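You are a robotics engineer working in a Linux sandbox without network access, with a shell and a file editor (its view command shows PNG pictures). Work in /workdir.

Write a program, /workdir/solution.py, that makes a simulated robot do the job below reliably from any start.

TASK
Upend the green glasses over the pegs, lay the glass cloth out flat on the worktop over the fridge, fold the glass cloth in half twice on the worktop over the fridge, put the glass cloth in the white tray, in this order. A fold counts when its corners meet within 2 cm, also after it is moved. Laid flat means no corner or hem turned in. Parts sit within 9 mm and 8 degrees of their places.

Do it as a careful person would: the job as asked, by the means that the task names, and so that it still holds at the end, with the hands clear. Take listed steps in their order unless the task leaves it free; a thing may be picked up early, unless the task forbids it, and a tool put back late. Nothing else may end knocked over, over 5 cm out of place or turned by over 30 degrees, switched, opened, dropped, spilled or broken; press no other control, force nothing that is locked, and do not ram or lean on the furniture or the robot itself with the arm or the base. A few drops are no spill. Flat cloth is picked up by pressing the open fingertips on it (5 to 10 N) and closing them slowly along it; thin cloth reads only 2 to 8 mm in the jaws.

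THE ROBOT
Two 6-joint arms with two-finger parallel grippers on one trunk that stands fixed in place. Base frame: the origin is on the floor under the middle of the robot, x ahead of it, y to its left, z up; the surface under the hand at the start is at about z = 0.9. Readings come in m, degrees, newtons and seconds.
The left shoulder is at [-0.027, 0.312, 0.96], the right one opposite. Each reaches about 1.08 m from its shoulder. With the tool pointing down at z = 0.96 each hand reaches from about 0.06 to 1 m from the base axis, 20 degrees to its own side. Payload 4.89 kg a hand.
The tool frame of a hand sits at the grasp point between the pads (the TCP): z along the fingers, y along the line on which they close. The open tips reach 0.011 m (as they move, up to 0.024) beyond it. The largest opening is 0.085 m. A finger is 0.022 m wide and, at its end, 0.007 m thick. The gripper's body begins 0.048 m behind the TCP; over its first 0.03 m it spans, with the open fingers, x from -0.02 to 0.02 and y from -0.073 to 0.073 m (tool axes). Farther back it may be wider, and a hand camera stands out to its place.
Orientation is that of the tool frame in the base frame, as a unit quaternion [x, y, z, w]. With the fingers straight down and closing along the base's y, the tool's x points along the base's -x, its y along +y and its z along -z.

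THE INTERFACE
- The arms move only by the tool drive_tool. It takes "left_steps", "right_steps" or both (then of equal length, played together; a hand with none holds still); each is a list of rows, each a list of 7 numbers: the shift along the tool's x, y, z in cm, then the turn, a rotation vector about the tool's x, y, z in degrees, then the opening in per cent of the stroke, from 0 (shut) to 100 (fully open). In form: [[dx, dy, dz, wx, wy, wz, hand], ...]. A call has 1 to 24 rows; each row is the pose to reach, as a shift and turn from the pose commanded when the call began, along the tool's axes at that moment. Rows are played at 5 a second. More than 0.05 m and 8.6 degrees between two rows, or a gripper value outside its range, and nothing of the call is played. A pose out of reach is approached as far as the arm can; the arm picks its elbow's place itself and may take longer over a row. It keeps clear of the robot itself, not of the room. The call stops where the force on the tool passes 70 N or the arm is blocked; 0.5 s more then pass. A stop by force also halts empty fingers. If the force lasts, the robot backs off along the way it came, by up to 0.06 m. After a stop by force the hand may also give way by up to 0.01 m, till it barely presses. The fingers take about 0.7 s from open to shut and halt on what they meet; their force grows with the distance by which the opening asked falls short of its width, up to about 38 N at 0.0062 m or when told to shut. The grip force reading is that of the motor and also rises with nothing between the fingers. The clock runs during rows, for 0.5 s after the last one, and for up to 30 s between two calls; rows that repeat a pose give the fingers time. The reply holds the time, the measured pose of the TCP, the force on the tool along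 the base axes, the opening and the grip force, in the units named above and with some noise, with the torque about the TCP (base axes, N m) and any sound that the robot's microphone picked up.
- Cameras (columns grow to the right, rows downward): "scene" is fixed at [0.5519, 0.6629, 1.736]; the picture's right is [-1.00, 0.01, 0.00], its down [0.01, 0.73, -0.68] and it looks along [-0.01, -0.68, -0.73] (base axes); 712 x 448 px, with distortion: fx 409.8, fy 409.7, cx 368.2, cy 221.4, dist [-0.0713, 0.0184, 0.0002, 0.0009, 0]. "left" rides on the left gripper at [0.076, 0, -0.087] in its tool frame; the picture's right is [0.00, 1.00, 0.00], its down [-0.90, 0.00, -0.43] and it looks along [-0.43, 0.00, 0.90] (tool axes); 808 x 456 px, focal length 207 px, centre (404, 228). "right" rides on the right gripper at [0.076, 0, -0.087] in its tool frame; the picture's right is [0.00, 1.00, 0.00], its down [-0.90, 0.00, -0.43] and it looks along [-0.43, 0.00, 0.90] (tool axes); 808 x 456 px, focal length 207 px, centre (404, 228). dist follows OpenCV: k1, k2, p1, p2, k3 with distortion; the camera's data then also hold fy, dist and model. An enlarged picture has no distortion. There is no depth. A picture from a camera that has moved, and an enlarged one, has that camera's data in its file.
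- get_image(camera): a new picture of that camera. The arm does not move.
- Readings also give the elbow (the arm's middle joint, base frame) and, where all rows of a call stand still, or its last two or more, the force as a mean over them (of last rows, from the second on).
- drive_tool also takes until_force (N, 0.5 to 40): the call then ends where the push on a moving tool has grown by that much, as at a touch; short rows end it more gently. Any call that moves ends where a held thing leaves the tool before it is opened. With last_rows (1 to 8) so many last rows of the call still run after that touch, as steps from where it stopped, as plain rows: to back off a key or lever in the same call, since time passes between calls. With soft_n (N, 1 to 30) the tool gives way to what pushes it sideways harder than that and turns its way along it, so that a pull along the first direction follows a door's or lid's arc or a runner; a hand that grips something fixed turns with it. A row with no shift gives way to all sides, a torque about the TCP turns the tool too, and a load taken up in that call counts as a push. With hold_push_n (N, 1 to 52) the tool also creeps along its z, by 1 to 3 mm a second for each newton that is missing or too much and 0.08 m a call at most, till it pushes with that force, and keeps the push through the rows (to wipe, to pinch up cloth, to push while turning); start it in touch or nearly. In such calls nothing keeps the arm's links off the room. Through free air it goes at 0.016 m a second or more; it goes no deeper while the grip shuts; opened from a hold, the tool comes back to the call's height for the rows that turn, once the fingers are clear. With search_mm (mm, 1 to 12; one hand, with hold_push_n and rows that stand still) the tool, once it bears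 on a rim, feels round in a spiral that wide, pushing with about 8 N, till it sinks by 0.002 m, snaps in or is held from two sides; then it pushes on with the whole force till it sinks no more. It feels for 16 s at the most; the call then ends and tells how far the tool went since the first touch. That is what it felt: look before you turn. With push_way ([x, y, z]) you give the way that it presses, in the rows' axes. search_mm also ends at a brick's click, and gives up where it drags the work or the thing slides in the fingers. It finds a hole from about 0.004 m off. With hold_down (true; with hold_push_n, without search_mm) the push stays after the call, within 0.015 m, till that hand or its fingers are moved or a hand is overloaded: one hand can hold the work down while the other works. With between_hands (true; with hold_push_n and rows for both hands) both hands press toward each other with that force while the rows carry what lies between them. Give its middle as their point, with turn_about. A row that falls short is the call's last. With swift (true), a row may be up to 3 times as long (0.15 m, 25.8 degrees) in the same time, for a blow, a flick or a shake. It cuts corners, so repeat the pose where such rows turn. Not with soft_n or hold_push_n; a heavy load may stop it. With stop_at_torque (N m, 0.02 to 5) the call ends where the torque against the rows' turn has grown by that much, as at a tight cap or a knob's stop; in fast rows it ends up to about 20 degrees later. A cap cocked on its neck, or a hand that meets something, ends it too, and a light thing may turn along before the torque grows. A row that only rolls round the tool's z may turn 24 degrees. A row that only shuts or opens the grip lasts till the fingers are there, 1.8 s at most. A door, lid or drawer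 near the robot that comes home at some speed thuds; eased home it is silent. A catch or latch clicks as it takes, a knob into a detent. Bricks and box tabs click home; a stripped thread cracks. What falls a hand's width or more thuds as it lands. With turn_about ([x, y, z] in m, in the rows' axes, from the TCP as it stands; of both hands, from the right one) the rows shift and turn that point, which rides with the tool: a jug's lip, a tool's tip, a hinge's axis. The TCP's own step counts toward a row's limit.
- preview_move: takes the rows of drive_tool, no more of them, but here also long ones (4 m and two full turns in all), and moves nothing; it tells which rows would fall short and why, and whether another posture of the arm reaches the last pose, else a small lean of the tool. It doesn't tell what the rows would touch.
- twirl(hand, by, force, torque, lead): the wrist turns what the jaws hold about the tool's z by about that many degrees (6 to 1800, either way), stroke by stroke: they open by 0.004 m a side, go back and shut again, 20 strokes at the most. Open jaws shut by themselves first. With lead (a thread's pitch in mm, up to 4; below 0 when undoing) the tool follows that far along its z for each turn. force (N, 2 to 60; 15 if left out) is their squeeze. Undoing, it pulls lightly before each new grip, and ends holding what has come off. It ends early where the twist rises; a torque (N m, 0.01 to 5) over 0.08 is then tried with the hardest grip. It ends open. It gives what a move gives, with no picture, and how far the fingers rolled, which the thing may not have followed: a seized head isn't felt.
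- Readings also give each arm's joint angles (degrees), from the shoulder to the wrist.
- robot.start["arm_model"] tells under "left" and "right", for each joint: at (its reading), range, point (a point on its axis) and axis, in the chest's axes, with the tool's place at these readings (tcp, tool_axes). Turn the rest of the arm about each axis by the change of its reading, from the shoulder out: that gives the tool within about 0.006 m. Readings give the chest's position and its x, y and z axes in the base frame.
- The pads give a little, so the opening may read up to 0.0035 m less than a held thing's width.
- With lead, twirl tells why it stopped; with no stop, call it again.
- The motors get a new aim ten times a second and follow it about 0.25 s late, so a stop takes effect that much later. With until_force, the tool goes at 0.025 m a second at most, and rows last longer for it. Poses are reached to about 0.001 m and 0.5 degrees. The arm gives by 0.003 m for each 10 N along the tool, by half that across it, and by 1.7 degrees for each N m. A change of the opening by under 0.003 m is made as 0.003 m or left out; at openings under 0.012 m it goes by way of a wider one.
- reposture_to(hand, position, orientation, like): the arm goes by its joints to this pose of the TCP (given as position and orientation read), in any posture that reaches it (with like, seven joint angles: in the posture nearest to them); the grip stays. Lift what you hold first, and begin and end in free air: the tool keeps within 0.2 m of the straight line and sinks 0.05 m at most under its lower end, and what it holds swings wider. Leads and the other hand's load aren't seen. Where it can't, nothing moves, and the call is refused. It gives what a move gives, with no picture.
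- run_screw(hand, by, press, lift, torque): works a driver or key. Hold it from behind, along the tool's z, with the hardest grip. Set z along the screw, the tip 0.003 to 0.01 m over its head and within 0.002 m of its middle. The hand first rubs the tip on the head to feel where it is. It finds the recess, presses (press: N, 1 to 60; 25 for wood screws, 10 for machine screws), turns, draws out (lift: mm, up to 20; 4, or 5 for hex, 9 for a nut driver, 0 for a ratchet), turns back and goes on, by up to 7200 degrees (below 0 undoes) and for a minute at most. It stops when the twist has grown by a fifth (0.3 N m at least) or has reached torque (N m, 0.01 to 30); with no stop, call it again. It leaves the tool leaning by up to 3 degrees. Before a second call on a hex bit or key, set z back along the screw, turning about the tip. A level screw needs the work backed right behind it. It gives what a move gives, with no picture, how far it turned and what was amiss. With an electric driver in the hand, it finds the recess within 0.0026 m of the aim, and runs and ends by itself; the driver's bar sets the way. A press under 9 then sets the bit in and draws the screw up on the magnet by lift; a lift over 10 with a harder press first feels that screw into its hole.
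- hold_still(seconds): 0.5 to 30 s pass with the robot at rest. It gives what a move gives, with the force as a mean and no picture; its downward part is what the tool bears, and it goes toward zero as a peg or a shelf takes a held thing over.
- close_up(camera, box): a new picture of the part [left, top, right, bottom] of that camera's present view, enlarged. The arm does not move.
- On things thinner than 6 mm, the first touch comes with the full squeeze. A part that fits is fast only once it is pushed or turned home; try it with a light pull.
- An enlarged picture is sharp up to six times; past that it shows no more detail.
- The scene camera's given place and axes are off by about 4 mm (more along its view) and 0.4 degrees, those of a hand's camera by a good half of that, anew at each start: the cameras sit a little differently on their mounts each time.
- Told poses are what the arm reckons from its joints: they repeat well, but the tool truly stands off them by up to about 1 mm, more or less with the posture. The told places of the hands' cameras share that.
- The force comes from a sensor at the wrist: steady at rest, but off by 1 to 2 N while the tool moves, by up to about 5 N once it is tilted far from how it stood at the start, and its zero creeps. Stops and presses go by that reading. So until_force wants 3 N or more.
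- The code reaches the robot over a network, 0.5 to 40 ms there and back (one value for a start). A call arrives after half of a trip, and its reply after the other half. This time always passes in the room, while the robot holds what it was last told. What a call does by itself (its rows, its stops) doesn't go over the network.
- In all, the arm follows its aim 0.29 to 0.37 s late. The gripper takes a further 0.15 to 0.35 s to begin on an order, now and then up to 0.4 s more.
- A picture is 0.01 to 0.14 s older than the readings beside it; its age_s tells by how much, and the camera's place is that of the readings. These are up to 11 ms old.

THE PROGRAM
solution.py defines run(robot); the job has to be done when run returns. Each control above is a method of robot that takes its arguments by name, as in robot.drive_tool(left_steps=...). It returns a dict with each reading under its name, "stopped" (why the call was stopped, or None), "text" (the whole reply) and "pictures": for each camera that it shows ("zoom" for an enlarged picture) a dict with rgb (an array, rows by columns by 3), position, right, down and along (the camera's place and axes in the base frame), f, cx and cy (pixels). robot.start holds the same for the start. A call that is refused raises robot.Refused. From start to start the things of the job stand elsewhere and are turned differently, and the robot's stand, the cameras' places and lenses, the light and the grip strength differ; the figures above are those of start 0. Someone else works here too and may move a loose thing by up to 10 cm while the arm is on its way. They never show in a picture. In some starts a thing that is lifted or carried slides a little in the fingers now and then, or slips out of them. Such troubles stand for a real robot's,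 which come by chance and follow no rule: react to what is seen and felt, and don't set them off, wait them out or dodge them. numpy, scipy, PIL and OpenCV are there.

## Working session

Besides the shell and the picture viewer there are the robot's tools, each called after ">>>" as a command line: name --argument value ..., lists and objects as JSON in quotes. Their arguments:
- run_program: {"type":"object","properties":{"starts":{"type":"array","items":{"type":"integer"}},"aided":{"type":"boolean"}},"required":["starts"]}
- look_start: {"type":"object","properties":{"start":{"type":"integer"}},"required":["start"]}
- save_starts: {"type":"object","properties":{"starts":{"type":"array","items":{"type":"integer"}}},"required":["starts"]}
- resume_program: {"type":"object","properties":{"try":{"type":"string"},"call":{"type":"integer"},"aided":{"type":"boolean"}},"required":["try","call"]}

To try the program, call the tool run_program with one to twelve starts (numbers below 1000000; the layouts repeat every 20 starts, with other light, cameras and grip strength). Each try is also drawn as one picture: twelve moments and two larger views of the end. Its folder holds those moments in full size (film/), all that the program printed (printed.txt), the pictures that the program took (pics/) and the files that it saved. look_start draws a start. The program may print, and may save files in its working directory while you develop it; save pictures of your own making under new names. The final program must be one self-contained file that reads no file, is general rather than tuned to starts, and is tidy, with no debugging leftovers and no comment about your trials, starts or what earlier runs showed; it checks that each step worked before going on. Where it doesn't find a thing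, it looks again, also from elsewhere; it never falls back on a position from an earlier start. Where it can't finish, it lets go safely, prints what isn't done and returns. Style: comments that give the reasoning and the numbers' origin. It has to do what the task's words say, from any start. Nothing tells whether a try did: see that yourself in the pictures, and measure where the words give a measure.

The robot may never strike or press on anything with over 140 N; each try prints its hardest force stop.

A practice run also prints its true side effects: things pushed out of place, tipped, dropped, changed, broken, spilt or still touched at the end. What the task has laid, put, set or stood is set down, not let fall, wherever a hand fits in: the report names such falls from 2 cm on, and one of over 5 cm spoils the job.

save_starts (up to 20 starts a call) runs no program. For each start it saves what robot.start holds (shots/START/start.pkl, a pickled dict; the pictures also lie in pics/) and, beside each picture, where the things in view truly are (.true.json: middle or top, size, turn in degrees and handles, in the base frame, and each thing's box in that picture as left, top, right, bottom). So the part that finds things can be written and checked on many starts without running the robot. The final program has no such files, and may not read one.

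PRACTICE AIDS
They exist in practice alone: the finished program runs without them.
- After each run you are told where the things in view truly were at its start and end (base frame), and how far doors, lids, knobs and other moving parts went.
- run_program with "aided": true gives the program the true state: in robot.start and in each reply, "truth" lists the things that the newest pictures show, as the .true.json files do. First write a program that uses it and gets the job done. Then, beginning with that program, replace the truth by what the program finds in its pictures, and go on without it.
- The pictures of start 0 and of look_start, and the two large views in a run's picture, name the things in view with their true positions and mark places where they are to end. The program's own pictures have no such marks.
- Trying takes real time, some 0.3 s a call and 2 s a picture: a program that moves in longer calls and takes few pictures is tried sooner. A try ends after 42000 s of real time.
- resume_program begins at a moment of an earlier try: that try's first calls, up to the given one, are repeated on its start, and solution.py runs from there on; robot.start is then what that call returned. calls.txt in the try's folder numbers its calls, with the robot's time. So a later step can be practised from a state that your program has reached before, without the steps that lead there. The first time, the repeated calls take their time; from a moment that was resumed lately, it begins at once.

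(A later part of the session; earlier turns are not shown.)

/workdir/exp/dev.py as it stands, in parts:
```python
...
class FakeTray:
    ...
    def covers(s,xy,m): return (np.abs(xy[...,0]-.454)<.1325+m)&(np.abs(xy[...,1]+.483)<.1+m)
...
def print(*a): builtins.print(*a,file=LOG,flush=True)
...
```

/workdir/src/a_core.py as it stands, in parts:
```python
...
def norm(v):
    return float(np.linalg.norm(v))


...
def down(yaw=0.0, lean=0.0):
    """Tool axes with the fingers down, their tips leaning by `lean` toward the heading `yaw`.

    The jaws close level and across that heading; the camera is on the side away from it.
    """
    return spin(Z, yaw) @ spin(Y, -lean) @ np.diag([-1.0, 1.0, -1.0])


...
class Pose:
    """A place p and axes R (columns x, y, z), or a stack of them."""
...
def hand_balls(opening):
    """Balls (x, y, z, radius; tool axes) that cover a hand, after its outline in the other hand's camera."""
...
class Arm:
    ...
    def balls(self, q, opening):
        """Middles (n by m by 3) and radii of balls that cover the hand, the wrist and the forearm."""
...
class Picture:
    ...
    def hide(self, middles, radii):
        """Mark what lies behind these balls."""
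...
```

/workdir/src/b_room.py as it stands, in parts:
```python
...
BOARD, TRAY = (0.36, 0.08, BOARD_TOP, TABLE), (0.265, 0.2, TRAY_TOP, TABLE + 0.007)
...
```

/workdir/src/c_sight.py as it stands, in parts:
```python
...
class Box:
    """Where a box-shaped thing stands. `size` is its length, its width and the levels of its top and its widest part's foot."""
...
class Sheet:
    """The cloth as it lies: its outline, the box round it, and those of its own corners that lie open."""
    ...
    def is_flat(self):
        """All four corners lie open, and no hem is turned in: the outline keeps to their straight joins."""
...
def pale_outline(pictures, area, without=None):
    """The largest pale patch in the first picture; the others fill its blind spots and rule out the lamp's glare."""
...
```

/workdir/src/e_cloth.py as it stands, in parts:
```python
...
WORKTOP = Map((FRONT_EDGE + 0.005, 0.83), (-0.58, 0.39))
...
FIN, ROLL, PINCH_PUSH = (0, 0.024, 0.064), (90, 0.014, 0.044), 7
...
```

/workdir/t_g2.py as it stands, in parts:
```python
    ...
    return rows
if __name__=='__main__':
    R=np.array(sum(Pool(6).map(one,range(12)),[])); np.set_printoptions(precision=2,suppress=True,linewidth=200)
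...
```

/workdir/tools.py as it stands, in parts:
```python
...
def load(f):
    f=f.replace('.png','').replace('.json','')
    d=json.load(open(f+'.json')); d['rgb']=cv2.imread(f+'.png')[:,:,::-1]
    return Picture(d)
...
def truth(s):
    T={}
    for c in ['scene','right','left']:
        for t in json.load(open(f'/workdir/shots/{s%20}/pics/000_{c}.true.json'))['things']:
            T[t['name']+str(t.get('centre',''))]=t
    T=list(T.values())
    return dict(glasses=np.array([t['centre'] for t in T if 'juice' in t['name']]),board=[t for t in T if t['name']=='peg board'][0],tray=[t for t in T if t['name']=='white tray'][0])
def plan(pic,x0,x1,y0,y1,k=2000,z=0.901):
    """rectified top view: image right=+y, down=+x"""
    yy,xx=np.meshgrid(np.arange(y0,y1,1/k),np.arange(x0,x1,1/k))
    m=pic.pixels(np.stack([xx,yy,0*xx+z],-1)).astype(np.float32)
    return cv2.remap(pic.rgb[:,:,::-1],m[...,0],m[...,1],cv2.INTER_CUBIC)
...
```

>>> run_program --starts '[0,1,2,3,4,5,8,10,13,14,15,19]' --aided true

```text
start 0: the program ran to its end; ended at 406 s after 228 calls; force stops 0; side effects: none; picture: runs/037_start0/film.png
truly, at the start (base frame, m): peg board middle [0.861, -0.254, 0.947], turned -72.0 degrees; green juice glass middle [0.638, -0.128, 0.97], turned -93.0 degrees; green juice glass middle [0.671, -0.285, 0.97], turned -112.0 degrees; green juice glass middle [0.689, -0.37, 0.97], turned -83.0 degrees; green juice glass middle [0.68, -0.442, 0.97], turned -90.0 degrees; green juice glass middle [0.675, -0.522, 0.97], turned -99.0 degrees; glass cloth middle [0.473, -0.271, 0.916], its own corners [[0.364, -0.347, 0.901], [0.594, -0.361, 0.903], [0.588, -0.199, 0.901], [0.357, -0.215, 0.901]], 28% lying open; worktop over the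 fridge top [0.57, 0.06, 0.9], turned -90.0 degrees; cloth tray top [0.454, -0.483, 0.904], turned -1.0 degrees; white tray middle [0.454, -0.483, 0.915], turned -1.0 degrees
truly, at the end (base frame, m): peg board middle [0.861, -0.254, 0.947], turned -72.0 degrees; green juice glass middle [0.882, -0.326, 0.986], turned -146.0 degrees; green juice glass middle [0.861, -0.259, 0.986], turned -129.0 degrees; green juice glass middle [0.903, -0.393, 0.986], turned -26.0 degrees; green juice glass middle [0.839, -0.192, 0.986], turned 139.0 degrees; green juice glass middle [0.819, -0.125, 0.986], turned 150.0 degrees; glass cloth middle [0.509, 0.068, 0.916], its own corners [[0.492, 0.304, 0.931], [0.609, 0.012, 0.901], [0.591, 0.032, 0.901], [0.569, 0.101, 0.901]], 27% lying open; worktop over the fridge top [0.57, 0.06, 0.9], turned -90.0 degrees; cloth tray top [0.454, -0.483, 0.904], turned -1.0 degrees; small wine glass middle [0.62, 0.495, 0.976], turned -90.0 degrees; teaspoon middle [0.65, 0.415, 0.907], turned -4.0 degrees; white tray middle [0.454, -0.483, 0.915], turned -1.0 degrees; coaster middle [0.765, 0.53, 0.903], turned -82.0 degrees; kettle switch middle [0.834, 0.492, 0.938], turned to 0.0 degrees (shut 0.0, open 14.0); kitchen scale tare button middle [0.864, 0.205, 0.919], slid to -0.0 (shut 0.0, open 0.002)
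truly, parts that move: kitchen scale tare button slides from 0 (shut) to 2 (open) mm: -0 at the start, -0 to -0 on the way, -0 at the end; fridge wall switch turns from 0 (shut) to 14 (open) degrees: -0 at the start, -0 to -0 on the way, -0 at the end; kettle switch turns from 0 (shut) to 14 (open) degrees: 0 at the start, 0 to 0 on the way, 0 at the end
filled 5 0
TROUBLE Trouble('not flat') 406

start 1: the program ran to its end; ended at 504 s after 274 calls; force stops 0; side effects: none; picture: runs/037_start1/film.png
truly, at the start (base frame, m): peg board middle [0.844, -0.355, 0.947], turned -86.0 degrees; green juice glass middle [0.727, -0.176, 0.97], turned -108.0 degrees; green juice glass middle [0.656, -0.282, 0.97], turned -66.0 degrees; green juice glass middle [0.716, -0.363, 0.97], turned -56.0 degrees; green juice glass middle [0.658, -0.448, 0.97], turned -85.0 degrees; green juice glass middle [0.699, -0.54, 0.97], turned -74.0 degrees; glass cloth middle [0.473, -0.271, 0.916], its own corners [[0.364, -0.347, 0.901], [0.594, -0.361, 0.903], [0.588, -0.199, 0.901], [0.357, -0.215, 0.901]], 28% lying open; worktop over the fridge top [0.57, 0.06, 0.9], turned -90.0 degrees; cloth tray top [0.477, -0.482, 0.904], turned 2.0 degrees; white tray middle [0.477, -0.482, 0.915], turned 2.0 degrees
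truly, at the end (base frame, m): peg board middle [0.844, -0.355, 0.947], turned -86.0 degrees; green juice glass middle [0.856, -0.496, 0.986], turned -123.0 degrees; green juice glass middle [0.833, -0.214, 0.986], turned 178.0 degrees; green juice glass middle [0.852, -0.425, 0.986], turned 166.0 degrees; green juice glass middle [0.845, -0.355, 0.986], turned 156.0 degrees; green juice glass middle [0.84, -0.284, 0.986], turned 104.0 degrees; glass cloth middle [0.504, 0.113, 0.916], its own corners [[0.498, -0.071, 0.901], [0.521, 0.281, 0.901], [0.476, 0.142, 0.901], [0.523, -0.024, 0.91]], 33% lying open; worktop over the fridge top [0.57, 0.06, 0.9], turned -90.0 degrees; cloth tray top [0.477, -0.482, 0.904], turned 2.0 degrees; small wine glass middle [0.62, 0.495, 0.976], turned -90.0 degrees; teaspoon middle [0.65, 0.415, 0.907], turned -4.0 degrees; coaster middle [0.765, 0.53, 0.903], turned -82.0 degrees; white tray middle [0.477, -0.482, 0.915], turned 2.0 degrees; kettle switch middle [0.834, 0.492, 0.938], turned to 0.0 degrees (shut 0.0, open 14.0); kitchen scale tare button middle [0.864, 0.205, 0.919], slid to -0.0 (shut 0.0, open 0.002); kettle middle [0.93, 0.516, 1.014], turned -90.0 degrees
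truly, parts that move: fridge wall switch turns from 0 (shut) to 14 (open) degrees: -0 at the start, -0 to -0 on the way, -0 at the end; kitchen scale tare button slides from 0 (shut) to 2 (open) mm: -0 at the start, -0 to -0 on the way, -0 at the end; kettle switch turns from 0 (shut) to 14 (open) degrees: 0 at the start, 0 to 0 on the way, 0 at the end
filled 5 0
TROUBLE Trouble('not flat') 504

start 2: the program ran to its end; ended at 369 s after 202 calls; force stops 0; side effects: none; picture: runs/037_start2/film.png
truly, at the start (base frame, m): peg board middle [0.879, -0.278, 0.947], turned -88.0 degrees; green juice glass middle [0.625, -0.199, 0.97], turned -111.0 degrees; green juice glass middle [0.644, -0.282, 0.97], turned -70.0 degrees; green juice glass middle [0.738, -0.367, 0.97], turned -104.0 degrees; green juice glass middle [0.681, -0.446, 0.97], turned -92.0 degrees; green juice glass middle [0.687, -0.52, 0.97], turned -72.0 degrees; glass cloth middle [0.473, -0.271, 0.916], its own corners [[0.364, -0.347, 0.901], [0.594, -0.361, 0.903], [0.588, -0.199, 0.901], [0.357, -0.215, 0.901]], 28% lying open; worktop over the fridge top [0.57, 0.06, 0.9], turned -90.0 degrees; cloth tray top [0.485, -0.486, 0.904], turned 4.0 degrees; white tray middle [0.485, -0.486, 0.915], turned 4.0 degrees
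truly, at the end (base frame, m): peg board middle [0.879, -0.278, 0.947], turned -88.0 degrees; green juice glass middle [0.881, -0.417, 0.986], turned -139.0 degrees; green juice glass middle [0.878, -0.346, 0.986], turned -170.0 degrees; green juice glass middle [0.873, -0.136, 0.986], turned -66.0 degrees; green juice glass middle [0.873, -0.206, 0.986], turned -67.0 degrees; green juice glass middle [0.876, -0.276, 0.986], turned -97.0 degrees; glass cloth middle [0.673, 0.137, 0.901], its own corners [[0.834, -0.084, 0.903], [0.827, 0.342, 0.905], [0.519, 0.359, 0.901], [0.524, -0.079, 0.901]], 100% lying open; worktop over the fridge top [0.57, 0.06, 0.9], turned -90.0 degrees; cloth tray top [0.485, -0.486, 0.904], turned 4.0 degrees; small wine glass middle [0.62, 0.495, 0.976], turned -90.0 degrees; teaspoon middle [0.65, 0.415, 0.907], turned -4.0 degrees; kitchen scale tare button middle [0.864, 0.205, 0.919], slid to -0.0 (shut 0.0, open 0.002)
truly, parts that move: kitchen scale tare button slides from 0 (shut) to 2 (open) mm: -0 at the start, -0 to -0 on the way, -0 at the end; fridge wall switch turns from 0 (shut) to 14 (open) degrees: -0 at the start, -0 to -0 on the way, -0 at the end
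filled 5 0
TROUBLE Trouble("the cloth's corners are out of reach") 368

start 3: the program ran to its end; ended at 418 s after 221 calls; force stops 0; side effects: none; picture: runs/037_start3/film.png
truly, at the start (base frame, m): peg board middle [0.872, -0.247, 0.947], turned -78.0 degrees; green juice glass middle [0.712, -0.091, 0.97], turned -89.0 degrees; green juice glass middle [0.641, -0.271, 0.97], turned -94.0 degrees; green juice glass middle [0.694, -0.336, 0.97], turned -87.0 degrees; green juice glass middle [0.719, -0.447, 0.97], turned -81.0 degrees; green juice glass middle [0.706, -0.533, 0.97], turned -79.0 degrees; glass cloth middle [0.473, -0.271, 0.916], its own corners [[0.364, -0.347, 0.901], [0.594, -0.361, 0.903], [0.588, -0.199, 0.901], [0.357, -0.215, 0.901]], 28% lying open; worktop over the fridge top [0.57, 0.06, 0.9], turned -90.0 degrees; cloth tray top [0.494, -0.49, 0.904], turned -1.0 degrees; white tray middle [0.494, -0.49, 0.915], turned -1.0 degrees
truly, at the end (base frame, m): peg board middle [0.872, -0.247, 0.947], turned -78.0 degrees; green juice glass middle [0.873, -0.252, 0.986], turned -160.0 degrees; green juice glass middle [0.886, -0.319, 0.986], turned -155.0 degrees; green juice glass middle [0.899, -0.387, 0.986], turned -123.0 degrees; green juice glass middle [0.857, -0.182, 0.986], turned 133.0 degrees; green juice glass middle [0.846, -0.112, 0.986], turned 141.0 degrees; glass cloth middle [0.536, 0.134, 0.91], its own corners [[0.585, -0.112, 0.901], [0.562, 0.278, 0.902], [0.475, 0.303, 0.905], [0.354, 0.084, 0.901]], 56% lying open; worktop over the fridge top [0.57, 0.06, 0.9], turned -90.0 degrees; cloth tray top [0.494, -0.49, 0.904], turned -1.0 degrees; small wine glass middle [0.62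, 0.495, 0.976], turned -90.0 degrees; teaspoon middle [0.65, 0.415, 0.907], turned -4.0 degrees
truly, parts that move: kitchen scale tare button slides from 0 (shut) to 2 (open) mm: -0 at the start, -0 to -0 on the way, -0 at the end; fridge wall switch turns from 0 (shut) to 14 (open) degrees: -0 at the start, -0 to -0 on the way, -0 at the end; kettle switch turns from 0 (shut) to 14 (open) degrees: 0 at the start, 0 to 0 on the way, 0 at the end
filled 5 0
TROUBLE Trouble('stopped in row 24 (left hand): the held thing left the tool; the commanded pose is now the  418

start 4: the program ran to its end; ended at 506 s after 303 calls; force stops 0; side effects: glass cloth is still touched; picture: runs/037_start4/film.png
truly, at the start (base frame, m): peg board middle [0.8, -0.303, 0.947], turned -80.0 degrees; green juice glass middle [0.633, -0.139, 0.97], turned -89.0 degrees; green juice glass middle [0.636, -0.252, 0.97], turned -70.0 degrees; green juice glass middle [0.643, -0.331, 0.97], turned -106.0 degrees; green juice glass middle [0.671, -0.433, 0.97], turned -98.0 degrees; green juice glass middle [0.706, -0.538, 0.97], turned -93.0 degrees; glass cloth middle [0.473, -0.271, 0.916], its own corners [[0.364, -0.347, 0.901], [0.594, -0.361, 0.903], [0.588, -0.199, 0.901], [0.357, -0.215, 0.901]], 28% lying open; worktop over the fridge top [0.57, 0.06, 0.9], turned -90.0 degrees; cloth tray top [0.488, -0.484, 0.904], turned 3.0 degrees; white tray middle [0.488, -0.484, 0.915], turned 3.0 degrees
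truly, at the end (base frame, m): peg board middle [0.8, -0.303, 0.947], turned -80.0 degrees; green juice glass middle [0.812, -0.372, 0.986], turned -174.0 degrees; green juice glass middle [0.824, -0.438, 0.986], turned 178.0 degrees; green juice glass middle [0.777, -0.162, 0.986], turned -75.0 degrees; green juice glass middle [0.8, -0.301, 0.986], turned -126.0 degrees; green juice glass middle [0.788, -0.232, 0.986], turned 115.0 degrees; glass cloth middle [0.459, -0.03, 0.908], its own corners [[0.341, -0.173, 0.91], [0.438, -0.155, 0.901], [0.354, 0.094, 0.902], [0.346, 0.093, 0.916]], 45% lying open; worktop over the fridge top [0.57, 0.06, 0.9], turned -90.0 degrees; cloth tray top [0.488, -0.484, 0.904], turned 3.0 degrees; teaspoon middle [0.65, 0.415, 0.907], turned -4.0 degrees; kitchen scale tare button middle [0.864, 0.205, 0.919], slid to -0.0 (shut 0.0, open 0.002); small wine glass middle [0.62, 0.495, 0.976], turned -90.0 degrees
truly, parts that move: kitchen scale tare button slides from 0 (shut) to 2 (open) mm: -0 at the start, -0 to -0 on the way, -0 at the end; fridge wall switch turns from 0 (shut) to 14 (open) degrees: -0 at the start, -0 to -0 on the way, -0 at the end
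filled 5 0
TROUBLE Trouble('a corner of the cloth is not where it was') 506

start 5: the program ran to its end; ended at 484 s after 260 calls; force stops 0; side effects: none; picture: runs/037_start5/film.png
truly, at the start (base frame, m): peg board middle [0.778, -0.285, 0.947], turned -85.0 degrees; green juice glass middle [0.666, -0.118, 0.97], turned -74.0 degrees; green juice glass middle [0.677, -0.292, 0.97], turned -89.0 degrees; green juice glass middle [0.66, -0.364, 0.97], turned -89.0 degrees; green juice glass middle [0.667, -0.443, 0.97], turned -97.0 degrees; green juice glass middle [0.699, -0.557, 0.97], turned -88.0 degrees; glass cloth middle [0.473, -0.271, 0.916], its own corners [[0.364, -0.347, 0.901], [0.594, -0.36, 0.903], [0.588, -0.198, 0.901], [0.357, -0.215, 0.901]], 28% lying open; worktop over the fridge top [0.57, 0.06, 0.9], turned -90.0 degrees; cloth tray top [0.481, -0.485, 0.904], turned 0.0 degrees; white tray middle [0.481, -0.485, 0.915], turned 0.0 degrees
truly, at the end (base frame, m): peg board middle [0.786, -0.288, 0.947], turned -88.0 degrees; green juice glass middle [0.788, -0.29, 0.986], turned -108.0 degrees; green juice glass middle [0.785, -0.219, 0.986], turned 179.0 degrees; green juice glass middle [0.794, -0.43, 0.986], turned -49.0 degrees; green juice glass middle [0.79, -0.36, 0.986], turned 150.0 degrees; green juice glass middle [0.782, -0.153, 0.986], turned -167.0 degrees; glass cloth middle [0.586, 0.107, 0.901], its own corners [[0.74, -0.108, 0.901], [0.732, 0.316, 0.902], [0.429, 0.319, 0.902], [0.44, -0.113, 0.902]], 100% lying open; worktop over the fridge top [0.57, 0.06, 0.9], turned -90.0 degrees; cloth tray top [0.481, -0.485, 0.904], turned 0.0 degrees; small wine glass middle [0.62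, 0.495, 0.976], turned -90.0 degrees; teaspoon middle [0.65, 0.415, 0.907], turned -4.0 degrees; kitchen scale tare button middle [0.864, 0.205, 0.919], slid to -0.0 (shut 0.0, open 0.002)
truly, parts that move: fridge wall switch turns from 0 (shut) to 14 (open) degrees: -0 at the start, -0 to -0 on the way, -0 at the end; kitchen scale tare button slides from 0 (shut) to 2 (open) mm: -0 at the start, -0 to -0 on the way, -0 at the end; kettle switch turns from 0 (shut) to 14 (open) degrees: 0 at the start, 0 to 0 on the way, 0 at the end
filled 5 0
TROUBLE Trouble("the cloth's corners are out of reach") 483

start 8: the program ran to its end; ended at 469 s after 268 calls; force stops 0; side effects: glass cloth is still touched; picture: runs/037_start8/film.png
truly, at the start (base frame, m): peg board middle [0.878, -0.253, 0.947], turned -71.0 degrees; green juice glass middle [0.691, -0.169, 0.97], turned -112.0 degrees; green juice glass middle [0.734, -0.26, 0.97], turned -104.0 degrees; green juice glass middle [0.724, -0.355, 0.97], turned -76.0 degrees; green juice glass middle [0.701, -0.437, 0.97], turned -95.0 degrees; green juice glass middle [0.667, -0.529, 0.97], turned -84.0 degrees; glass cloth middle [0.473, -0.271, 0.916], its own corners [[0.364, -0.347, 0.901], [0.594, -0.361, 0.903], [0.588, -0.199, 0.901], [0.357, -0.215, 0.901]], 28% lying open; worktop over the fridge top [0.57, 0.06, 0.9], turned -90.0 degrees; cloth tray top [0.484, -0.485, 0.904], turned 3.0 degrees; white tray middle [0.484, -0.485, 0.915], turned 3.0 degrees
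truly, at the end (base frame, m): peg board middle [0.878, -0.253, 0.947], turned -71.0 degrees; green juice glass middle [0.925, -0.385, 0.986], turned -76.0 degrees; green juice glass middle [0.883, -0.252, 0.986], turned -135.0 degrees; green juice glass middle [0.903, -0.321, 0.986], turned -110.0 degrees; green juice glass middle [0.857, -0.186, 0.986], turned 156.0 degrees; green juice glass middle [0.836, -0.121, 0.986], turned 144.0 degrees; glass cloth middle [0.501, 0.124, 0.911], its own corners [[0.543, -0.075, 0.903], [0.506, 0.123, 0.911], [0.522, 0.252, 0.908], [0.545, 0.066, 0.915]], 36% lying open; worktop over the fridge top [0.57, 0.06, 0.9], turned -90.0 degrees; cloth tray top [0.484, -0.485, 0.904], turned 3.0 degrees; teaspoon middle [0.65, 0.415, 0.907], turned -4.0 degrees; small wine glass middle [0.62, 0.495, 0.976], turned -90.0 degrees; white tray middle [0.484, -0.485, 0.915], turned 3.0 degrees; coaster middle [0.765, 0.53, 0.903], turned -82.0 degrees; kitchen scale tare button middle [0.864, 0.205, 0.919], slid to -0.0 (shut 0.0, open 0.002); kettle switch middle [0.834, 0.492, 0.938], turned to 0.0 degrees (shut 0.0, open 14.0)
truly, parts that move: fridge wall switch turns from 0 (shut) to 14 (open) degrees: -0 at the start, -0 to -0 on the way, -0 at the end; kitchen scale tare button slides from 0 (shut) to 2 (open) mm: -0 at the start, -0 to -0 on the way, -0 at the end; kettle switch turns from 0 (shut) to 14 (open) degrees: 0 at the start, 0 to 0 on the way, 0 at the end
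filled 5 0
TROUBLE Trouble('not flat') 469

start 10: the program ran to its end; ended at 396 s after 222 calls; force stops 0; side effects: none; picture: runs/037_start10/film.png
truly, at the start (base frame, m): peg board middle [0.865, -0.294, 0.947], turned -70.0 degrees; green juice glass middle [0.641, -0.114, 0.97], turned -64.0 degrees; green juice glass middle [0.642, -0.263, 0.97], turned -109.0 degrees; green juice glass middle [0.711, -0.337, 0.97], turned -89.0 degrees; green juice glass middle [0.715, -0.406, 0.97], turned -101.0 degrees; green juice glass middle [0.67, -0.507, 0.97], turned -129.0 degrees; glass cloth middle [0.473, -0.271, 0.916], its own corners [[0.364, -0.347, 0.901], [0.594, -0.36, 0.903], [0.588, -0.198, 0.901], [0.357, -0.215, 0.901]], 28% lying open; worktop over the fridge top [0.57, 0.06, 0.9], turned -90.0 degrees; cloth tray top [0.471, -0.481, 0.904], turned 0.0 degrees; white tray middle [0.471, -0.481, 0.915], turned 0.0 degrees
truly, at the end (base frame, m): peg board middle [0.865, -0.294, 0.947], turned -70.0 degrees; green juice glass middle [0.865, -0.294, 0.986], turned -177.0 degrees; green juice glass middle [0.818, -0.166, 0.986], turned -135.0 degrees; green juice glass middle [0.841, -0.227, 0.986], turned -145.0 degrees; green juice glass middle [0.913, -0.425, 0.986], turned 175.0 degrees; green juice glass middle [0.886, -0.361, 0.986], turned -161.0 degrees; glass cloth middle [0.683, 0.145, 0.902], its own corners [[0.829, -0.077, 0.902], [0.823, 0.344, 0.903], [0.529, 0.36, 0.905], [0.535, -0.072, 0.901]], 99% lying open; worktop over the fridge top [0.57, 0.06, 0.9], turned -90.0 degrees; cloth tray top [0.471, -0.481, 0.904], turned 0.0 degrees; small wine glass middle [0.62, 0.495, 0.976], turned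 -90.0 degrees; teaspoon middle [0.65, 0.415, 0.907], turned -4.0 degrees; kitchen scale tare button middle [0.864, 0.205, 0.919], slid to -0.0 (shut 0.0, open 0.002)
truly, parts that move: kitchen scale tare button slides from 0 (shut) to 2 (open) mm: -0 at the start, -0 to -0 on the way, -0 at the end; fridge wall switch turns from 0 (shut) to 14 (open) degrees: -0 at the start, -0 to -0 on the way, -0 at the end; kettle switch turns from 0 (shut) to 14 (open) degrees: 0 at the start, 0 to 0 on the way, 0 at the end
filled 5 0
TROUBLE Trouble("the cloth's corners are out of reach") 396

start 13: the program ran to its end; ended at 478 s after 268 calls; force stops 0; side effects: none; picture: runs/037_start13/film.png
truly, at the start (base frame, m): peg board middle [0.845, -0.29, 0.947], turned -100.0 degrees; green juice glass middle [0.584, -0.115, 0.97], turned -110.0 degrees; green juice glass middle [0.643, -0.275, 0.97], turned -62.0 degrees; green juice glass middle [0.675, -0.364, 0.97], turned -103.0 degrees; green juice glass middle [0.708, -0.436, 0.97], turned -80.0 degrees; green juice glass middle [0.69, -0.532, 0.97], turned -65.0 degrees; glass cloth middle [0.473, -0.271, 0.916], its own corners [[0.364, -0.347, 0.901], [0.594, -0.361, 0.903], [0.588, -0.199, 0.901], [0.357, -0.215, 0.901]], 28% lying open; worktop over the fridge top [0.57, 0.06, 0.9], turned -90.0 degrees; cloth tray top [0.484, -0.489, 0.904], turned 4.0 degrees; white tray middle [0.484, -0.489, 0.915], turned 4.0 degrees
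truly, at the end (base frame, m): peg board middle [0.845, -0.29, 0.947], turned -100.0 degrees; green juice glass middle [0.843, -0.291, 0.986], turned -1.0 degrees; green juice glass middle [0.853, -0.223, 0.986], turned -58.0 degrees; green juice glass middle [0.831, -0.364, 0.986], turned 176.0 degrees; green juice glass middle [0.818, -0.427, 0.986], turned 165.0 degrees; green juice glass middle [0.864, -0.154, 0.986], turned 173.0 degrees; glass cloth middle [0.59, 0.085, 0.901], its own corners [[0.72, -0.101, 0.901], [0.737, 0.3, 0.903], [0.43, 0.3, 0.901], [0.447, -0.138, 0.901]], 99% lying open; worktop over the fridge top [0.57, 0.06, 0.9], turned -90.0 degrees; cloth tray top [0.484, -0.489, 0.904], turned 4.0 degrees; teaspoon middle [0.65, 0.415, 0.907], turned -4.0 degrees; kitchen scale tare button middle [0.864, 0.205, 0.919], slid to -0.0 (shut 0.0, open 0.002); small wine glass middle [0.62, 0.495, 0.976], turned -90.0 degrees; kettle switch middle [0.834, 0.492, 0.938], turned to 0.0 degrees (shut 0.0, open 14.0); kitchen scale middle [0.95, 0.26, 0.909], turned -90.0 degrees; coaster middle [0.765, 0.53, 0.903], turned -82.0 degrees; kettle middle [0.93, 0.516, 1.014], turned -90.0 degrees
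truly, parts that move: kitchen scale tare button slides from 0 (shut) to 2 (open) mm: -0 at the start, -0 to -0 on the way, -0 at the end; fridge wall switch turns from 0 (shut) to 14 (open) degrees: -0 at the start, -0 to -0 on the way, -0 at the end; kettle lid turns from 0 (shut) to 82 (open) degrees: -0 at the start, -0 to -0 on the way, -0 at the end; kettle switch turns from 0 (shut) to 14 (open) degrees: 0 at the start, 0 to 0 on the way, 0 at the end
filled 5 0
TROUBLE Trouble('the right hand fell short') 478

start 14: the program ran to its end; ended at 503 s after 272 calls; force stops 0; side effects: glass cloth is still touched; picture: runs/037_start14/film.png
truly, at the start (base frame, m): peg board middle [0.769, -0.394, 0.947], turned -92.0 degrees; green juice glass middle [0.618, -0.175, 0.97], turned -90.0 degrees; green juice glass middle [0.683, -0.269, 0.97], turned -84.0 degrees; green juice glass middle [0.673, -0.343, 0.97], turned -80.0 degrees; green juice glass middle [0.68, -0.437, 0.97], turned -91.0 degrees; green juice glass middle [0.675, -0.551, 0.97], turned -102.0 degrees; glass cloth middle [0.473, -0.271, 0.916], its own corners [[0.364, -0.347, 0.901], [0.594, -0.361, 0.903], [0.588, -0.199, 0.901], [0.357, -0.215, 0.901]], 28% lying open; worktop over the fridge top [0.57, 0.06, 0.9], turned -90.0 degrees; cloth tray top [0.49, -0.488, 0.904], turned 3.0 degrees; white tray middle [0.49, -0.488, 0.915], turned 3.0 degrees
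truly, at the end (base frame, m): peg board middle [0.769, -0.394, 0.947], turned -92.0 degrees; green juice glass middle [0.767, -0.328, 0.986], turned -180.0 degrees; green juice glass middle [0.765, -0.467, 0.986], turned 172.0 degrees; green juice glass middle [0.764, -0.397, 0.986], turned -30.0 degrees; green juice glass middle [0.769, -0.258, 0.986], turned -148.0 degrees; green juice glass middle [0.762, -0.539, 0.986], turned 103.0 degrees; glass cloth middle [0.499, 0.078, 0.914], its own corners [[0.43, -0.053, 0.901], [0.507, 0.314, 0.901], [0.5, 0.085, 0.903], [0.502, 0.004, 0.901]], 37% lying open; worktop over the fridge top [0.57, 0.06, 0.9], turned -90.0 degrees; cloth tray top [0.49, -0.488, 0.904], turned 3.0 degrees; teaspoon middle [0.65, 0.415, 0.907], turned -4.0 degrees; small wine glass middle [0.62, 0.495, 0.976], turned -90.0 degrees; white tray middle [0.49, -0.488, 0.915], turned 3.0 degrees; coaster middle [0.765, 0.53, 0.903], turned -82.0 degrees; kitchen scale tare button middle [0.864, 0.205, 0.919], slid to -0.0 (shut 0.0, open 0.002); kettle switch middle [0.834, 0.492, 0.938], turned to 0.0 degrees (shut 0.0, open 14.0)
truly, parts that move: kitchen scale tare button slides from 0 (shut) to 2 (open) mm: -0 at the start, -0 to -0 on the way, -0 at the end; fridge wall switch turns from 0 (shut) to 14 (open) degrees: -0 at the start, -0 to -0 on the way, -0 at the end; kettle switch turns from 0 (shut) to 14 (open) degrees: 0 at the start, 0 to 0 on the way, 0 at the end
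filled 5 0
TROUBLE Trouble('not flat') 502

start 15: the program ran to its end; ended at 472 s after 263 calls; force stops 0; side effects: none; picture: runs/037_start15/film.png
truly, at the start (base frame, m): peg board middle [0.806, -0.375, 0.947], turned -89.0 degrees; green juice glass middle [0.624, -0.168, 0.97], turned -69.0 degrees; green juice glass middle [0.69, -0.277, 0.97], turned -84.0 degrees; green juice glass middle [0.68, -0.365, 0.97], turned -95.0 degrees; green juice glass middle [0.674, -0.445, 0.97], turned -90.0 degrees; green juice glass middle [0.71, -0.516, 0.97], turned -118.0 degrees; glass cloth middle [0.473, -0.271, 0.916], its own corners [[0.364, -0.347, 0.901], [0.594, -0.36, 0.903], [0.588, -0.198, 0.901], [0.357, -0.215, 0.901]], 28% lying open; worktop over the fridge top [0.57, 0.06, 0.9], turned -90.0 degrees; cloth tray top [0.464, -0.485, 0.904], turned 5.0 degrees; white tray middle [0.464, -0.485, 0.915], turned 5.0 degrees
truly, at the end (base frame, m): peg board middle [0.806, -0.375, 0.947], turned -89.0 degrees; green juice glass middle [0.808, -0.378, 0.986], turned -109.0 degrees; green juice glass middle [0.807, -0.449, 0.986], turned 174.0 degrees; green juice glass middle [0.807, -0.235, 0.986], turned -15.0 degrees; green juice glass middle [0.805, -0.308, 0.986], turned 139.0 degrees; green juice glass middle [0.807, -0.519, 0.986], turned -172.0 degrees; glass cloth middle [0.491, 0.107, 0.903], its own corners [[0.623, -0.13, 0.909], [0.637, 0.302, 0.907], [0.413, 0.337, 0.904], [0.325, -0.071, 0.901]], 90% lying open; worktop over the fridge top [0.57, 0.06, 0.9], turned -90.0 degrees; cloth tray top [0.464, -0.485, 0.904], turned 5.0 degrees; small wine glass middle [0.62, 0.495, 0.976], turned -90.0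 degrees; teaspoon middle [0.65, 0.415, 0.907], turned -4.0 degrees; white tray middle [0.464, -0.485, 0.915], turned 5.0 degrees; dimpled highball glass middle [0.625, 0.61, 0.968], turned -70.0 degrees
truly, parts that move: kitchen scale tare button slides from 0 (shut) to 2 (open) mm: -0 at the start, -0 to -0 on the way, -0 at the end; fridge wall switch turns from 0 (shut) to 14 (open) degrees: -0 at the start, -0 to -0 on the way, -0 at the end; kettle switch turns from 0 (shut) to 14 (open) degrees: 0 at the start, 0 to 0 on the way, 0 at the end
filled 5 0
TROUBLE Trouble('stopped in row 14 (left hand): the held thing left the tool; the commanded pose is now the  472

start 19: the program ran to its end; ended at 498 s after 279 calls; force stops 0; side effects: none; picture: runs/037_start19/film.png
truly, at the start (base frame, m): peg board middle [0.812, -0.369, 0.947], turned -81.0 degrees; green juice glass middle [0.631, -0.154, 0.97], turned -68.0 degrees; green juice glass middle [0.691, -0.261, 0.97], turned -73.0 degrees; green juice glass middle [0.653, -0.35, 0.97], turned -76.0 degrees; green juice glass middle [0.646, -0.445, 0.97], turned -86.0 degrees; green juice glass middle [0.664, -0.527, 0.97], turned -93.0 degrees; glass cloth middle [0.473, -0.271, 0.916], its own corners [[0.364, -0.347, 0.901], [0.594, -0.361, 0.903], [0.588, -0.199, 0.901], [0.357, -0.215, 0.901]], 28% lying open; worktop over the fridge top [0.57, 0.06, 0.9], turned -90.0 degrees; cloth tray top [0.461, -0.49, 0.904], turned -3.0 degrees; white tray middle [0.461, -0.49, 0.915], turned -3.0 degrees
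truly, at the end (base frame, m): peg board middle [0.812, -0.369, 0.947], turned -81.0 degrees; green juice glass middle [0.79, -0.231, 0.986], turned -112.0 degrees; green juice glass middle [0.799, -0.299, 0.986], turned 175.0 degrees; green juice glass middle [0.81, -0.369, 0.986], turned -84.0 degrees; green juice glass middle [0.83, -0.509, 0.986], turned 146.0 degrees; green juice glass middle [0.82, -0.437, 0.986], turned 122.0 degrees; glass cloth middle [0.495, 0.086, 0.915], its own corners [[0.519, -0.011, 0.901], [0.485, 0.288, 0.901], [0.507, 0.066, 0.931], [0.51, -0.067, 0.902]], 40% lying open; worktop over the fridge top [0.57, 0.06, 0.9], turned -90.0 degrees; cloth tray top [0.461, -0.49, 0.904], turned -3.0 degrees; teaspoon middle [0.65, 0.415, 0.907], turned -4.0 degrees; small wine glass middle [0.62, 0.495, 0.976], turned -90.0 degrees; white tray middle [0.461, -0.49, 0.915], turned -3.0 degrees; coaster middle [0.765, 0.53, 0.903], turned -82.0 degrees; kitchen scale tare button middle [0.864, 0.205, 0.919], slid to -0.0 (shut 0.0, open 0.002); kettle switch middle [0.834, 0.492, 0.938], turned to 0.0 degrees (shut 0.0, open 14.0)
truly, parts that move: kitchen scale tare button slides from 0 (shut) to 2 (open) mm: -0 at the start, -0 to -0 on the way, -0 at the end; fridge wall switch turns from 0 (shut) to 14 (open) degrees: -0 at the start, -0 to -0 on the way, -0 at the end; kettle switch turns from 0 (shut) to 14 (open) degrees: 0 at the start, 0 to 0 on the way, 0 at the end
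filled 5 0
TROUBLE Trouble('not flat') 498
```

```bash
cd /workdir
cat > lg.sh <<'E'
#!/bin/bash
# lg.sh run start from-pattern maxlines [grep -v pattern]
cut -c1-190 /workdir/runs/0$1_start$2/log.txt | sed -n "/$3/,/TROUBLE/p" | grep -v "${5:-zzzz}" | sed 's/survey L([^)]*)w[0-9]* R([^)]*)w[0-9]* /s /' | head -${4:-40}
E
chmod +x lg.sh; for s in 0 1 8; do echo "=== $s"; ./lg.sh 37 $s "== flat" 22 'hang\|dent\|flat?' | tail -n +4; done
```

```text
=== 0
   S 0.376 (171,176,198,257) (421,-227)98L82 (588,-178)134S48 (327,-82)-21S60
333 s T 0.39 (424,-226,1) (591,-176,3) (639,-77,1) (356,-98,1) 
   tip (421,-227) (426,-221)
347 pinched L(423,-197,0)w2 R(450,-451,296)w0 T 0.37 (424,-210,31) (591,-176,3) (639,-77,1) (357,-99,1) 
   S 0.285 (423,127,475,101)
362 s T 0.27 (492,304,31) (609,12,1) (591,32,1) (569,101,1) 
   mishap a corner of the cloth is not where it was
   S 0.282 (422,128,474,99)
374 s T 0.27 (492,304,31) (609,12,1) (591,32,1) (569,101,1) 
   mishap a corner of the cloth is not where it was
   S 0.282 (421,128,474,99)
386 s T 0.27 (492,304,31) (609,12,1) (591,32,1) (569,101,1) 
   mishap a corner of the cloth is not where it was
   S 0.282 (417,154,443,101)
398 s T 0.27 (492,304,31) (609,12,1) (591,32,1) (569,101,1) 
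   mishap a corner of the cloth is not where it was
TROUBLE Trouble('not flat') 406
=== 1
   S 0.445 (162,278,233,291) (351,-289)58L89 (625,-239)139S88
336 s T 0.47 (351,-291,1) (625,-240,3) (624,-64,1) (363,-146,1) 
   option True (180, 180) 191 0.021
   tip (351,-289) (351,-290)
   tip (625,-239) (624,-238)
358 pinched L(371,-264,1)w2 R(599,-217,2)w2 T 0.48 (364,-269,0) (607,-224,0) (628,-63,1) (363,-146,1) 
   span 0.354 [-0.1 -2.7 -0.5] [-0.5  2.6 -0.2]
379 laid L(369,258,3)w2 R(370,-77,4)w2 T 0.93 (374,264,1) (360,-83,1) (634,-137,2) (631,299,1) 
   S 0.955 (428,309,429,300) (311,-126)52S47 (621,-140)135L89 (626,289)-131S88 (326,305)-50L80
388 s T 1.0 (322,307,3) (313,-126,5) (622,-141,2) (628,292,1) 
   option False (0, 0) 89 0.13
   tip (626,289) (623,290)
   tip (621,-140) (621,-142)
407 pinched L(601,263,1)w3 R(597,-116,2)w3 T 0.97 (334,303,3) (331,-128,5) (605,-121,0) (613,273,1) 
   span 0.374 [-0.3 -2.3  0.2] [-0.3  2.6  0. ]
420 laid L(680,270,4)w2 R(679,-88,4)w2 T 0.96 (422,310,4) (426,-123,5) (682,-86,1) (698,281,1) 
   S 0.953 (430,303,431,297) (427,-123)52S51 (730,-128)140L59 (724,303)-124S75 (426,307)-48L80
430 s T 1.0 (423,309,4) (426,-123,5) (731,-127,5) (728,307,1) 
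   option True (0, 0) 90 0.094
=== 8
   S 0.434 (177,261,204,274) (434,-300)85L100 (636,-135)161S87
332 s T 0.46 (433,-301,1) (637,-135,3) (635,-39,2) (362,-168,1) 
   option False (0, 180) 40 0.092
   tip (636,-135) (636,-131)
   tip (434,-300) (432,-298)
344 pinched L(623,-127,1)w2 R(434,-285,1)w2 T 0.48 (433,-284,1) (623,-130,7) (639,-34,2) (362,-168,1) 
   span 0.395 [ 0.1 -2.3  0.4] [ 0.   2.2 -0.4]
363 laid L(691,287,7)w2 R(690,-107,7)w2 T 0.98 (688,-107,6) (693,286,14) (402,323,2) (403,-118,1) 
   S 0.973 (440,306,424,301) (417,-90)51S89 (722,-109)125L78 (429,350)-48L50
369 s T 1.0 (720,-105,9) (730,316,5) (429,352,2) (415,-88,1) 
   option True (0, 0) 88 0.089
   tip (429,350) (429,350)
   tip (417,-90) (417,-91)
385 pinched L(440,340,1)w1 R(426,-78,2)w4 T 0.98 (711,-111,10) (721,312,9) (436,338,1) (423,-79,1) 
   mishap the cloth is not in the fingers
   S 0.42 (174,318,210,261) (719,-17)-143L33
400 s T 0.44 (486,-110,12) (608,74,8) (319,-13,6) (708,-6,23) 
   tip (719,-17) (702,-4)
421 pinched L(683,-18,2)w4 R(449,-451,294)w0 T 0.42 (486,-110,12) (608,75,8) (319,-13,7) (682,-21,24) 
```

```bash
cd /workdir && for s in 0 1 2 3 4 5 8 10 13 14 15 19; do echo -n "$s: "; ./lg.sh 37 $s "== flat" 6 'dent\|flat?' | sed -n '4p;6p' | sed 's/S 0.[0-9]* ([^)]*)//' | tr '\n' ' ' | cut -c1-150; echo;  done
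```

```text
0:     (421,-227)98L82 (588,-178)134S48 (327,-82)-21S60    tip (421,-227) (426,-221) 

1:     (351,-289)58L89 (625,-239)139S88    option True (180, 180) 191 0.021 

2:     (433,-300)83L102 (638,-127)161S82 (340,-152)-4S53    option False (0, 180) 42 0.098 

3:     (426,-231)94L91 (605,-159)135S56 (337,-83)-19S56    option False (0, 180) 22 0.05 

4:     (375,-277)71L96 (583,-234)122S84    tip (375,-277) (383,-276) 

5:     (439,-303)87L100 (638,-134)160S93 (631,-28)174L35 (335,-160)-4S53    option False (0, 180) 41 0.044 

8:     (434,-300)85L100 (636,-135)161S87    option False (0, 180) 40 0.092 

10:     (374,-307)64L93 (648,-125)173S87    option False (0, 180) 35 0.085 

13:     (438,-298)85L100 (628,-133)156S82    option False (0, 180) 43 0.098 

14:     (422,-301)81L64 (637,-129)162S84 (634,-37)160L33 (339,-139)-11S50    option False (0, 180) 41 0.095 

15:     (415,-225)88L101 (600,-160)136S50    option False (0, 180) 19 0.047 

19:     (426,-297)82L101 (631,-132)157S80 (338,-141)-11S51    option False (0, 180) 39 0.077 
```

```bash
cd /workdir && cat > t_l.py <<'E'
import re,sys,numpy as np
run=sys.argv[1]
for s in sys.argv[2:]:
    print('==',s,end=' ')
    L=open(f'/workdir/runs/0{run}_start{s}/log.txt').read().split('== flat')[-1].split('\n')
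    for l in L:
        if ' survey ' in l and ' T ' in l:
            C=np.array([[float(v) for v in c.split(',')] for c in re.findall(r'\((-?\d+,-?\d+,-?\d+)\)',l.split(' T ')[1])])
            o=l.split(' T ')[1].split()[0]
            if float(o)>.85: print(f"\n   [{o} "+' '.join(f'{np.linalg.norm(C[i]-C[(i+1)%4]):.0f}' for i in range(4))+f" z{C[:,2].max():.0f}]",end=' ')
            else: print(f'[{o}]',end=' ')
        elif ' pinched ' in l: print('P'+'/'.join(re.findall(r'w(\d+)',l)),end=' ')
        elif 'span' in l: print('sp'+l.split()[1],end=' ')
        elif ' laid ' in l: print('laid',end=' ')
        elif 'flat?' in l and 'True' in l: print('FLAT',end=' ')
        elif 'mishap' in l or 'TROUBLE' in l: print('!'+l.strip()[7:60],end=' ')
        elif l.startswith('=='): print(l[3:],end=' ')
    print()
E
python t_l.py 37 1 5 13 2 10 14 4 8 3 15 19
```

```text
== 1 [0.28] [0.47] P2/2 sp0.354 laid 
   [1.0 433 309 433 306 z5] P3/3 sp0.374 laid 
   [1.0 432 305 434 305 z5] FLAT P1/2 !the cloth is not in the fingers [0.2] P2/0 [0.33] !a corner of the cloth is not where it was ! Trouble('not flat') 504 
== 5 [0.28] [0.48] P2/4 sp0.35 laid 
   [0.99 423 310 435 305 z4] FLAT P0/2 P3/2 sp0.378 laid 
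   [1.0 428 304 434 308 z6] P3/3 sp0.376 laid 
   [1.0 424 303 432 300 z2] fold1 ! Trouble("the cloth's corners are out of reach") 483 
== 13 [0.28] [0.45] P3/3 sp0.351 laid 
   [1.0 428 307 440 311 z1] !a corner of the cloth is not where it was 
   [1.0 428 307 440 311 z1] P3/2 sp0.367 laid 
   [1.0 436 313 439 313 z3] P4/5 sp0.379 laid 
   [0.99 401 307 438 275 z3] fold1 ! Trouble('the right hand fell short') 478 
== 2 [0.28] [0.48] P2/2 sp0.335 laid 
   [1.0 426 308 438 310 z5] fold1 ! Trouble("the cloth's corners are out of reach") 368 
== 10 [0.28] [0.49] P2/2 sp0.336 laid 
   [1.0 428 306 436 311 z6] P2/0 !stopped in row 3 (right hand): the held thing left th 
   [0.99 421 294 432 294 z5] fold1 ! Trouble("the cloth's corners are out of reach") 396 
== 14 [0.28] [0.47] P3/2 sp0.343 laid 
   [1.0 425 312 436 308 z2] P1/2 !stopped in row 9 (left hand): the held thing left the [0.52] P2/0 [0.38] P2/0 [0.34] P3/0 ! Trouble('not flat') 502 
== 4 [0.28] [0.45] P2/0 [0.42] P2/5 !stopped in row 4 (right hand): the held thing left th [0.44] P4/2 sp0.267 laid 
   [0.99 422 294 436 310 z6] !the left hand fell short 
   [0.99 422 294 436 310 z6] !the left hand fell short fold1 P2/3 sp0.271 laid [0.5] fold2 P4/0 ! Trouble('a corner of the cloth is not where it was') 
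== 8 [0.28] [0.46] P2/2 sp0.395 laid 
   [1.0 421 303 440 306 z9] P1/4 !the cloth is not in the fingers [0.44] P4/0 [0.34] !a corner of the cloth is not where it was [0.34] P4/0 ! Trouble('not flat') 469 
== 3 [0.28] [0.37] P2/2 sp0.397 laid 
   [0.98 419 295 435 306 z3] P1/2 sp0.422 !the cloth is not in the fingers ! Trouble('stopped in row 24 (left hand): the held thi 
== 15 [0.28] [0.36] P2/2 sp0.392 laid 
   [0.99 430 309 435 304 z5] P4/2 sp0.398 laid 
   [1.0 429 310 439 306 z11] !stopped in row 9 (right hand): the held thing left th 
   [0.99 426 302 426 303 z11] P1/2 sp0.423 !the cloth is not in the fingers ! Trouble('stopped in row 14 (left hand): the held thi 
== 19 [0.28] [0.45] P2/2 sp0.397 laid 
   [0.98 416 300 435 308 z10] P5/4 !stopped in row 4 (left hand): the held thing left the [0.65] P2/2 sp0.442 laid [0.63] P2/0 [0.32] P5/0 ! Trouble('not flat') 498 
```

```bash
cd /workdir && cat > t_v.py <<'E'
from tools import *
import re
def surveys(run,s):
    F=[f for f in sorted(glob.glob(f'runs/{run:03d}_start{s}/pics/*_zoom.png'),key=lambda f:int(f.split('/')[-1].split('_')[0]))]
    out=[]
    for a,b in zip(F,F[1:]):
        na,nb=[int(f.split('/')[-1].split('_')[0]) for f in (a,b)]
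        if nb==na+1:
            pa,pb=load(a),load(b)
            if pa.p[1]>0.15 and pb.p[1]<0 and pa.K[0,0]<400 and pb.K[0,0]<400:
                for p,side in ((pa,0),(pb,1)):
                    R=down(); h=Pose(p.p-R@np.array([.076,0,-.087]),R); balls=hand_balls(0); p.hide(h.p+balls[:,:3]@h.R.T,balls[:,3]+.003)
                out.append((na,pa,pb))
    return out
def sheet(a,b,s):
    t=truth(s)['tray']; tray=Box(TRAY,*t['centre'][:2],0)
    return Sheet(pale_outline([a,b],WORKTOP,tray.covers(WORKTOP.xy,.035)),[a,b])
def view(a,b,S=None,x=(.3,.84),y=(-.2,.39),k=1000,ym=.1):
    im=np.hstack([plan(b,*x,y[0],ym,k=k),plan(a,*x,ym,y[1],k=k)])
    if S:
        for c in S.corners: cv2.circle(im,(int((c.p[1]-y[0])*k),int((c.p[0]-x[0])*k)),10,(255,0,0),1)
    return im
if __name__=='__main__':
    rows=[]
    for s,i in ((1,2),(5,2),(13,2),(14,2),(5,4),(13,5)):
        n,a,b=surveys(37,s)[i]; S=sheet(a,b,s); print(s,n,round(S.area/.1408,3),len(S.corners),S.is_flat())
        im=view(a,b,S,x=(.3,.78)); cv2.putText(im,f's{s} #{n}',(4,14),0,.5,(0,255,255),1); rows.append(im)
    cv2.imwrite('v/a.png',np.vstack([np.hstack(rows[:3]),np.hstack(rows[3:])]))
E
python t_v.py; for s in 1 14 8; do ./lg.sh 37 $s "== flat" 60 'hang\|dent\|flat?' | grep -B3 -A2 'pinched L([^)]*)w1' | head -6; done
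```

```text
   dent 6 -13
1 232 0.955 4 False
   dent 7 -16
5 231 0.965 4 True
   dent 53 -42
13 230 1.006 4 False
   dent 7 -15
14 230 0.951 4 True
   dent 39 -55
5 289 0.988 3 False
   dent 3 -15
13 295 0.954 3 False
   option True (0, 0) 90 0.094
   tip (426,307) (422,312)
   tip (427,-123) (425,-120)
447 pinched L(445,288,1)w1 R(447,-94,1)w2 T 0.98 (440,291,0) (439,-104,0) (721,-132,4) (719,297,1) 
   mishap the cloth is not in the fingers
   S 0.202 (200,133,259,74)
   option True (0, 0) 89 0.1
   tip (439,323) (435,318)
   tip (431,-112) (435,-115)
391 pinched L(461,285,1)w1 R(463,-83,1)w2 T 0.96 (729,-137,1) (738,288,2) (459,296,1) (449,-95,1) 
   mishap stopped in row 9 (left hand): the held thing left the tool; the commanded pose is now the measured one
   S 0.477 (419,170,309,239) (413,192)-24L66 (652,210)-133S89
   option True (0, 0) 88 0.089
   tip (429,350) (429,350)
   tip (417,-90) (417,-91)
385 pinched L(440,340,1)w1 R(426,-78,2)w4 T 0.98 (711,-111,10) (721,312,9) (436,338,1) (423,-79,1) 
   mishap the cloth is not in the fingers
   S 0.42 (174,318,210,261) (719,-17)-143L33
```

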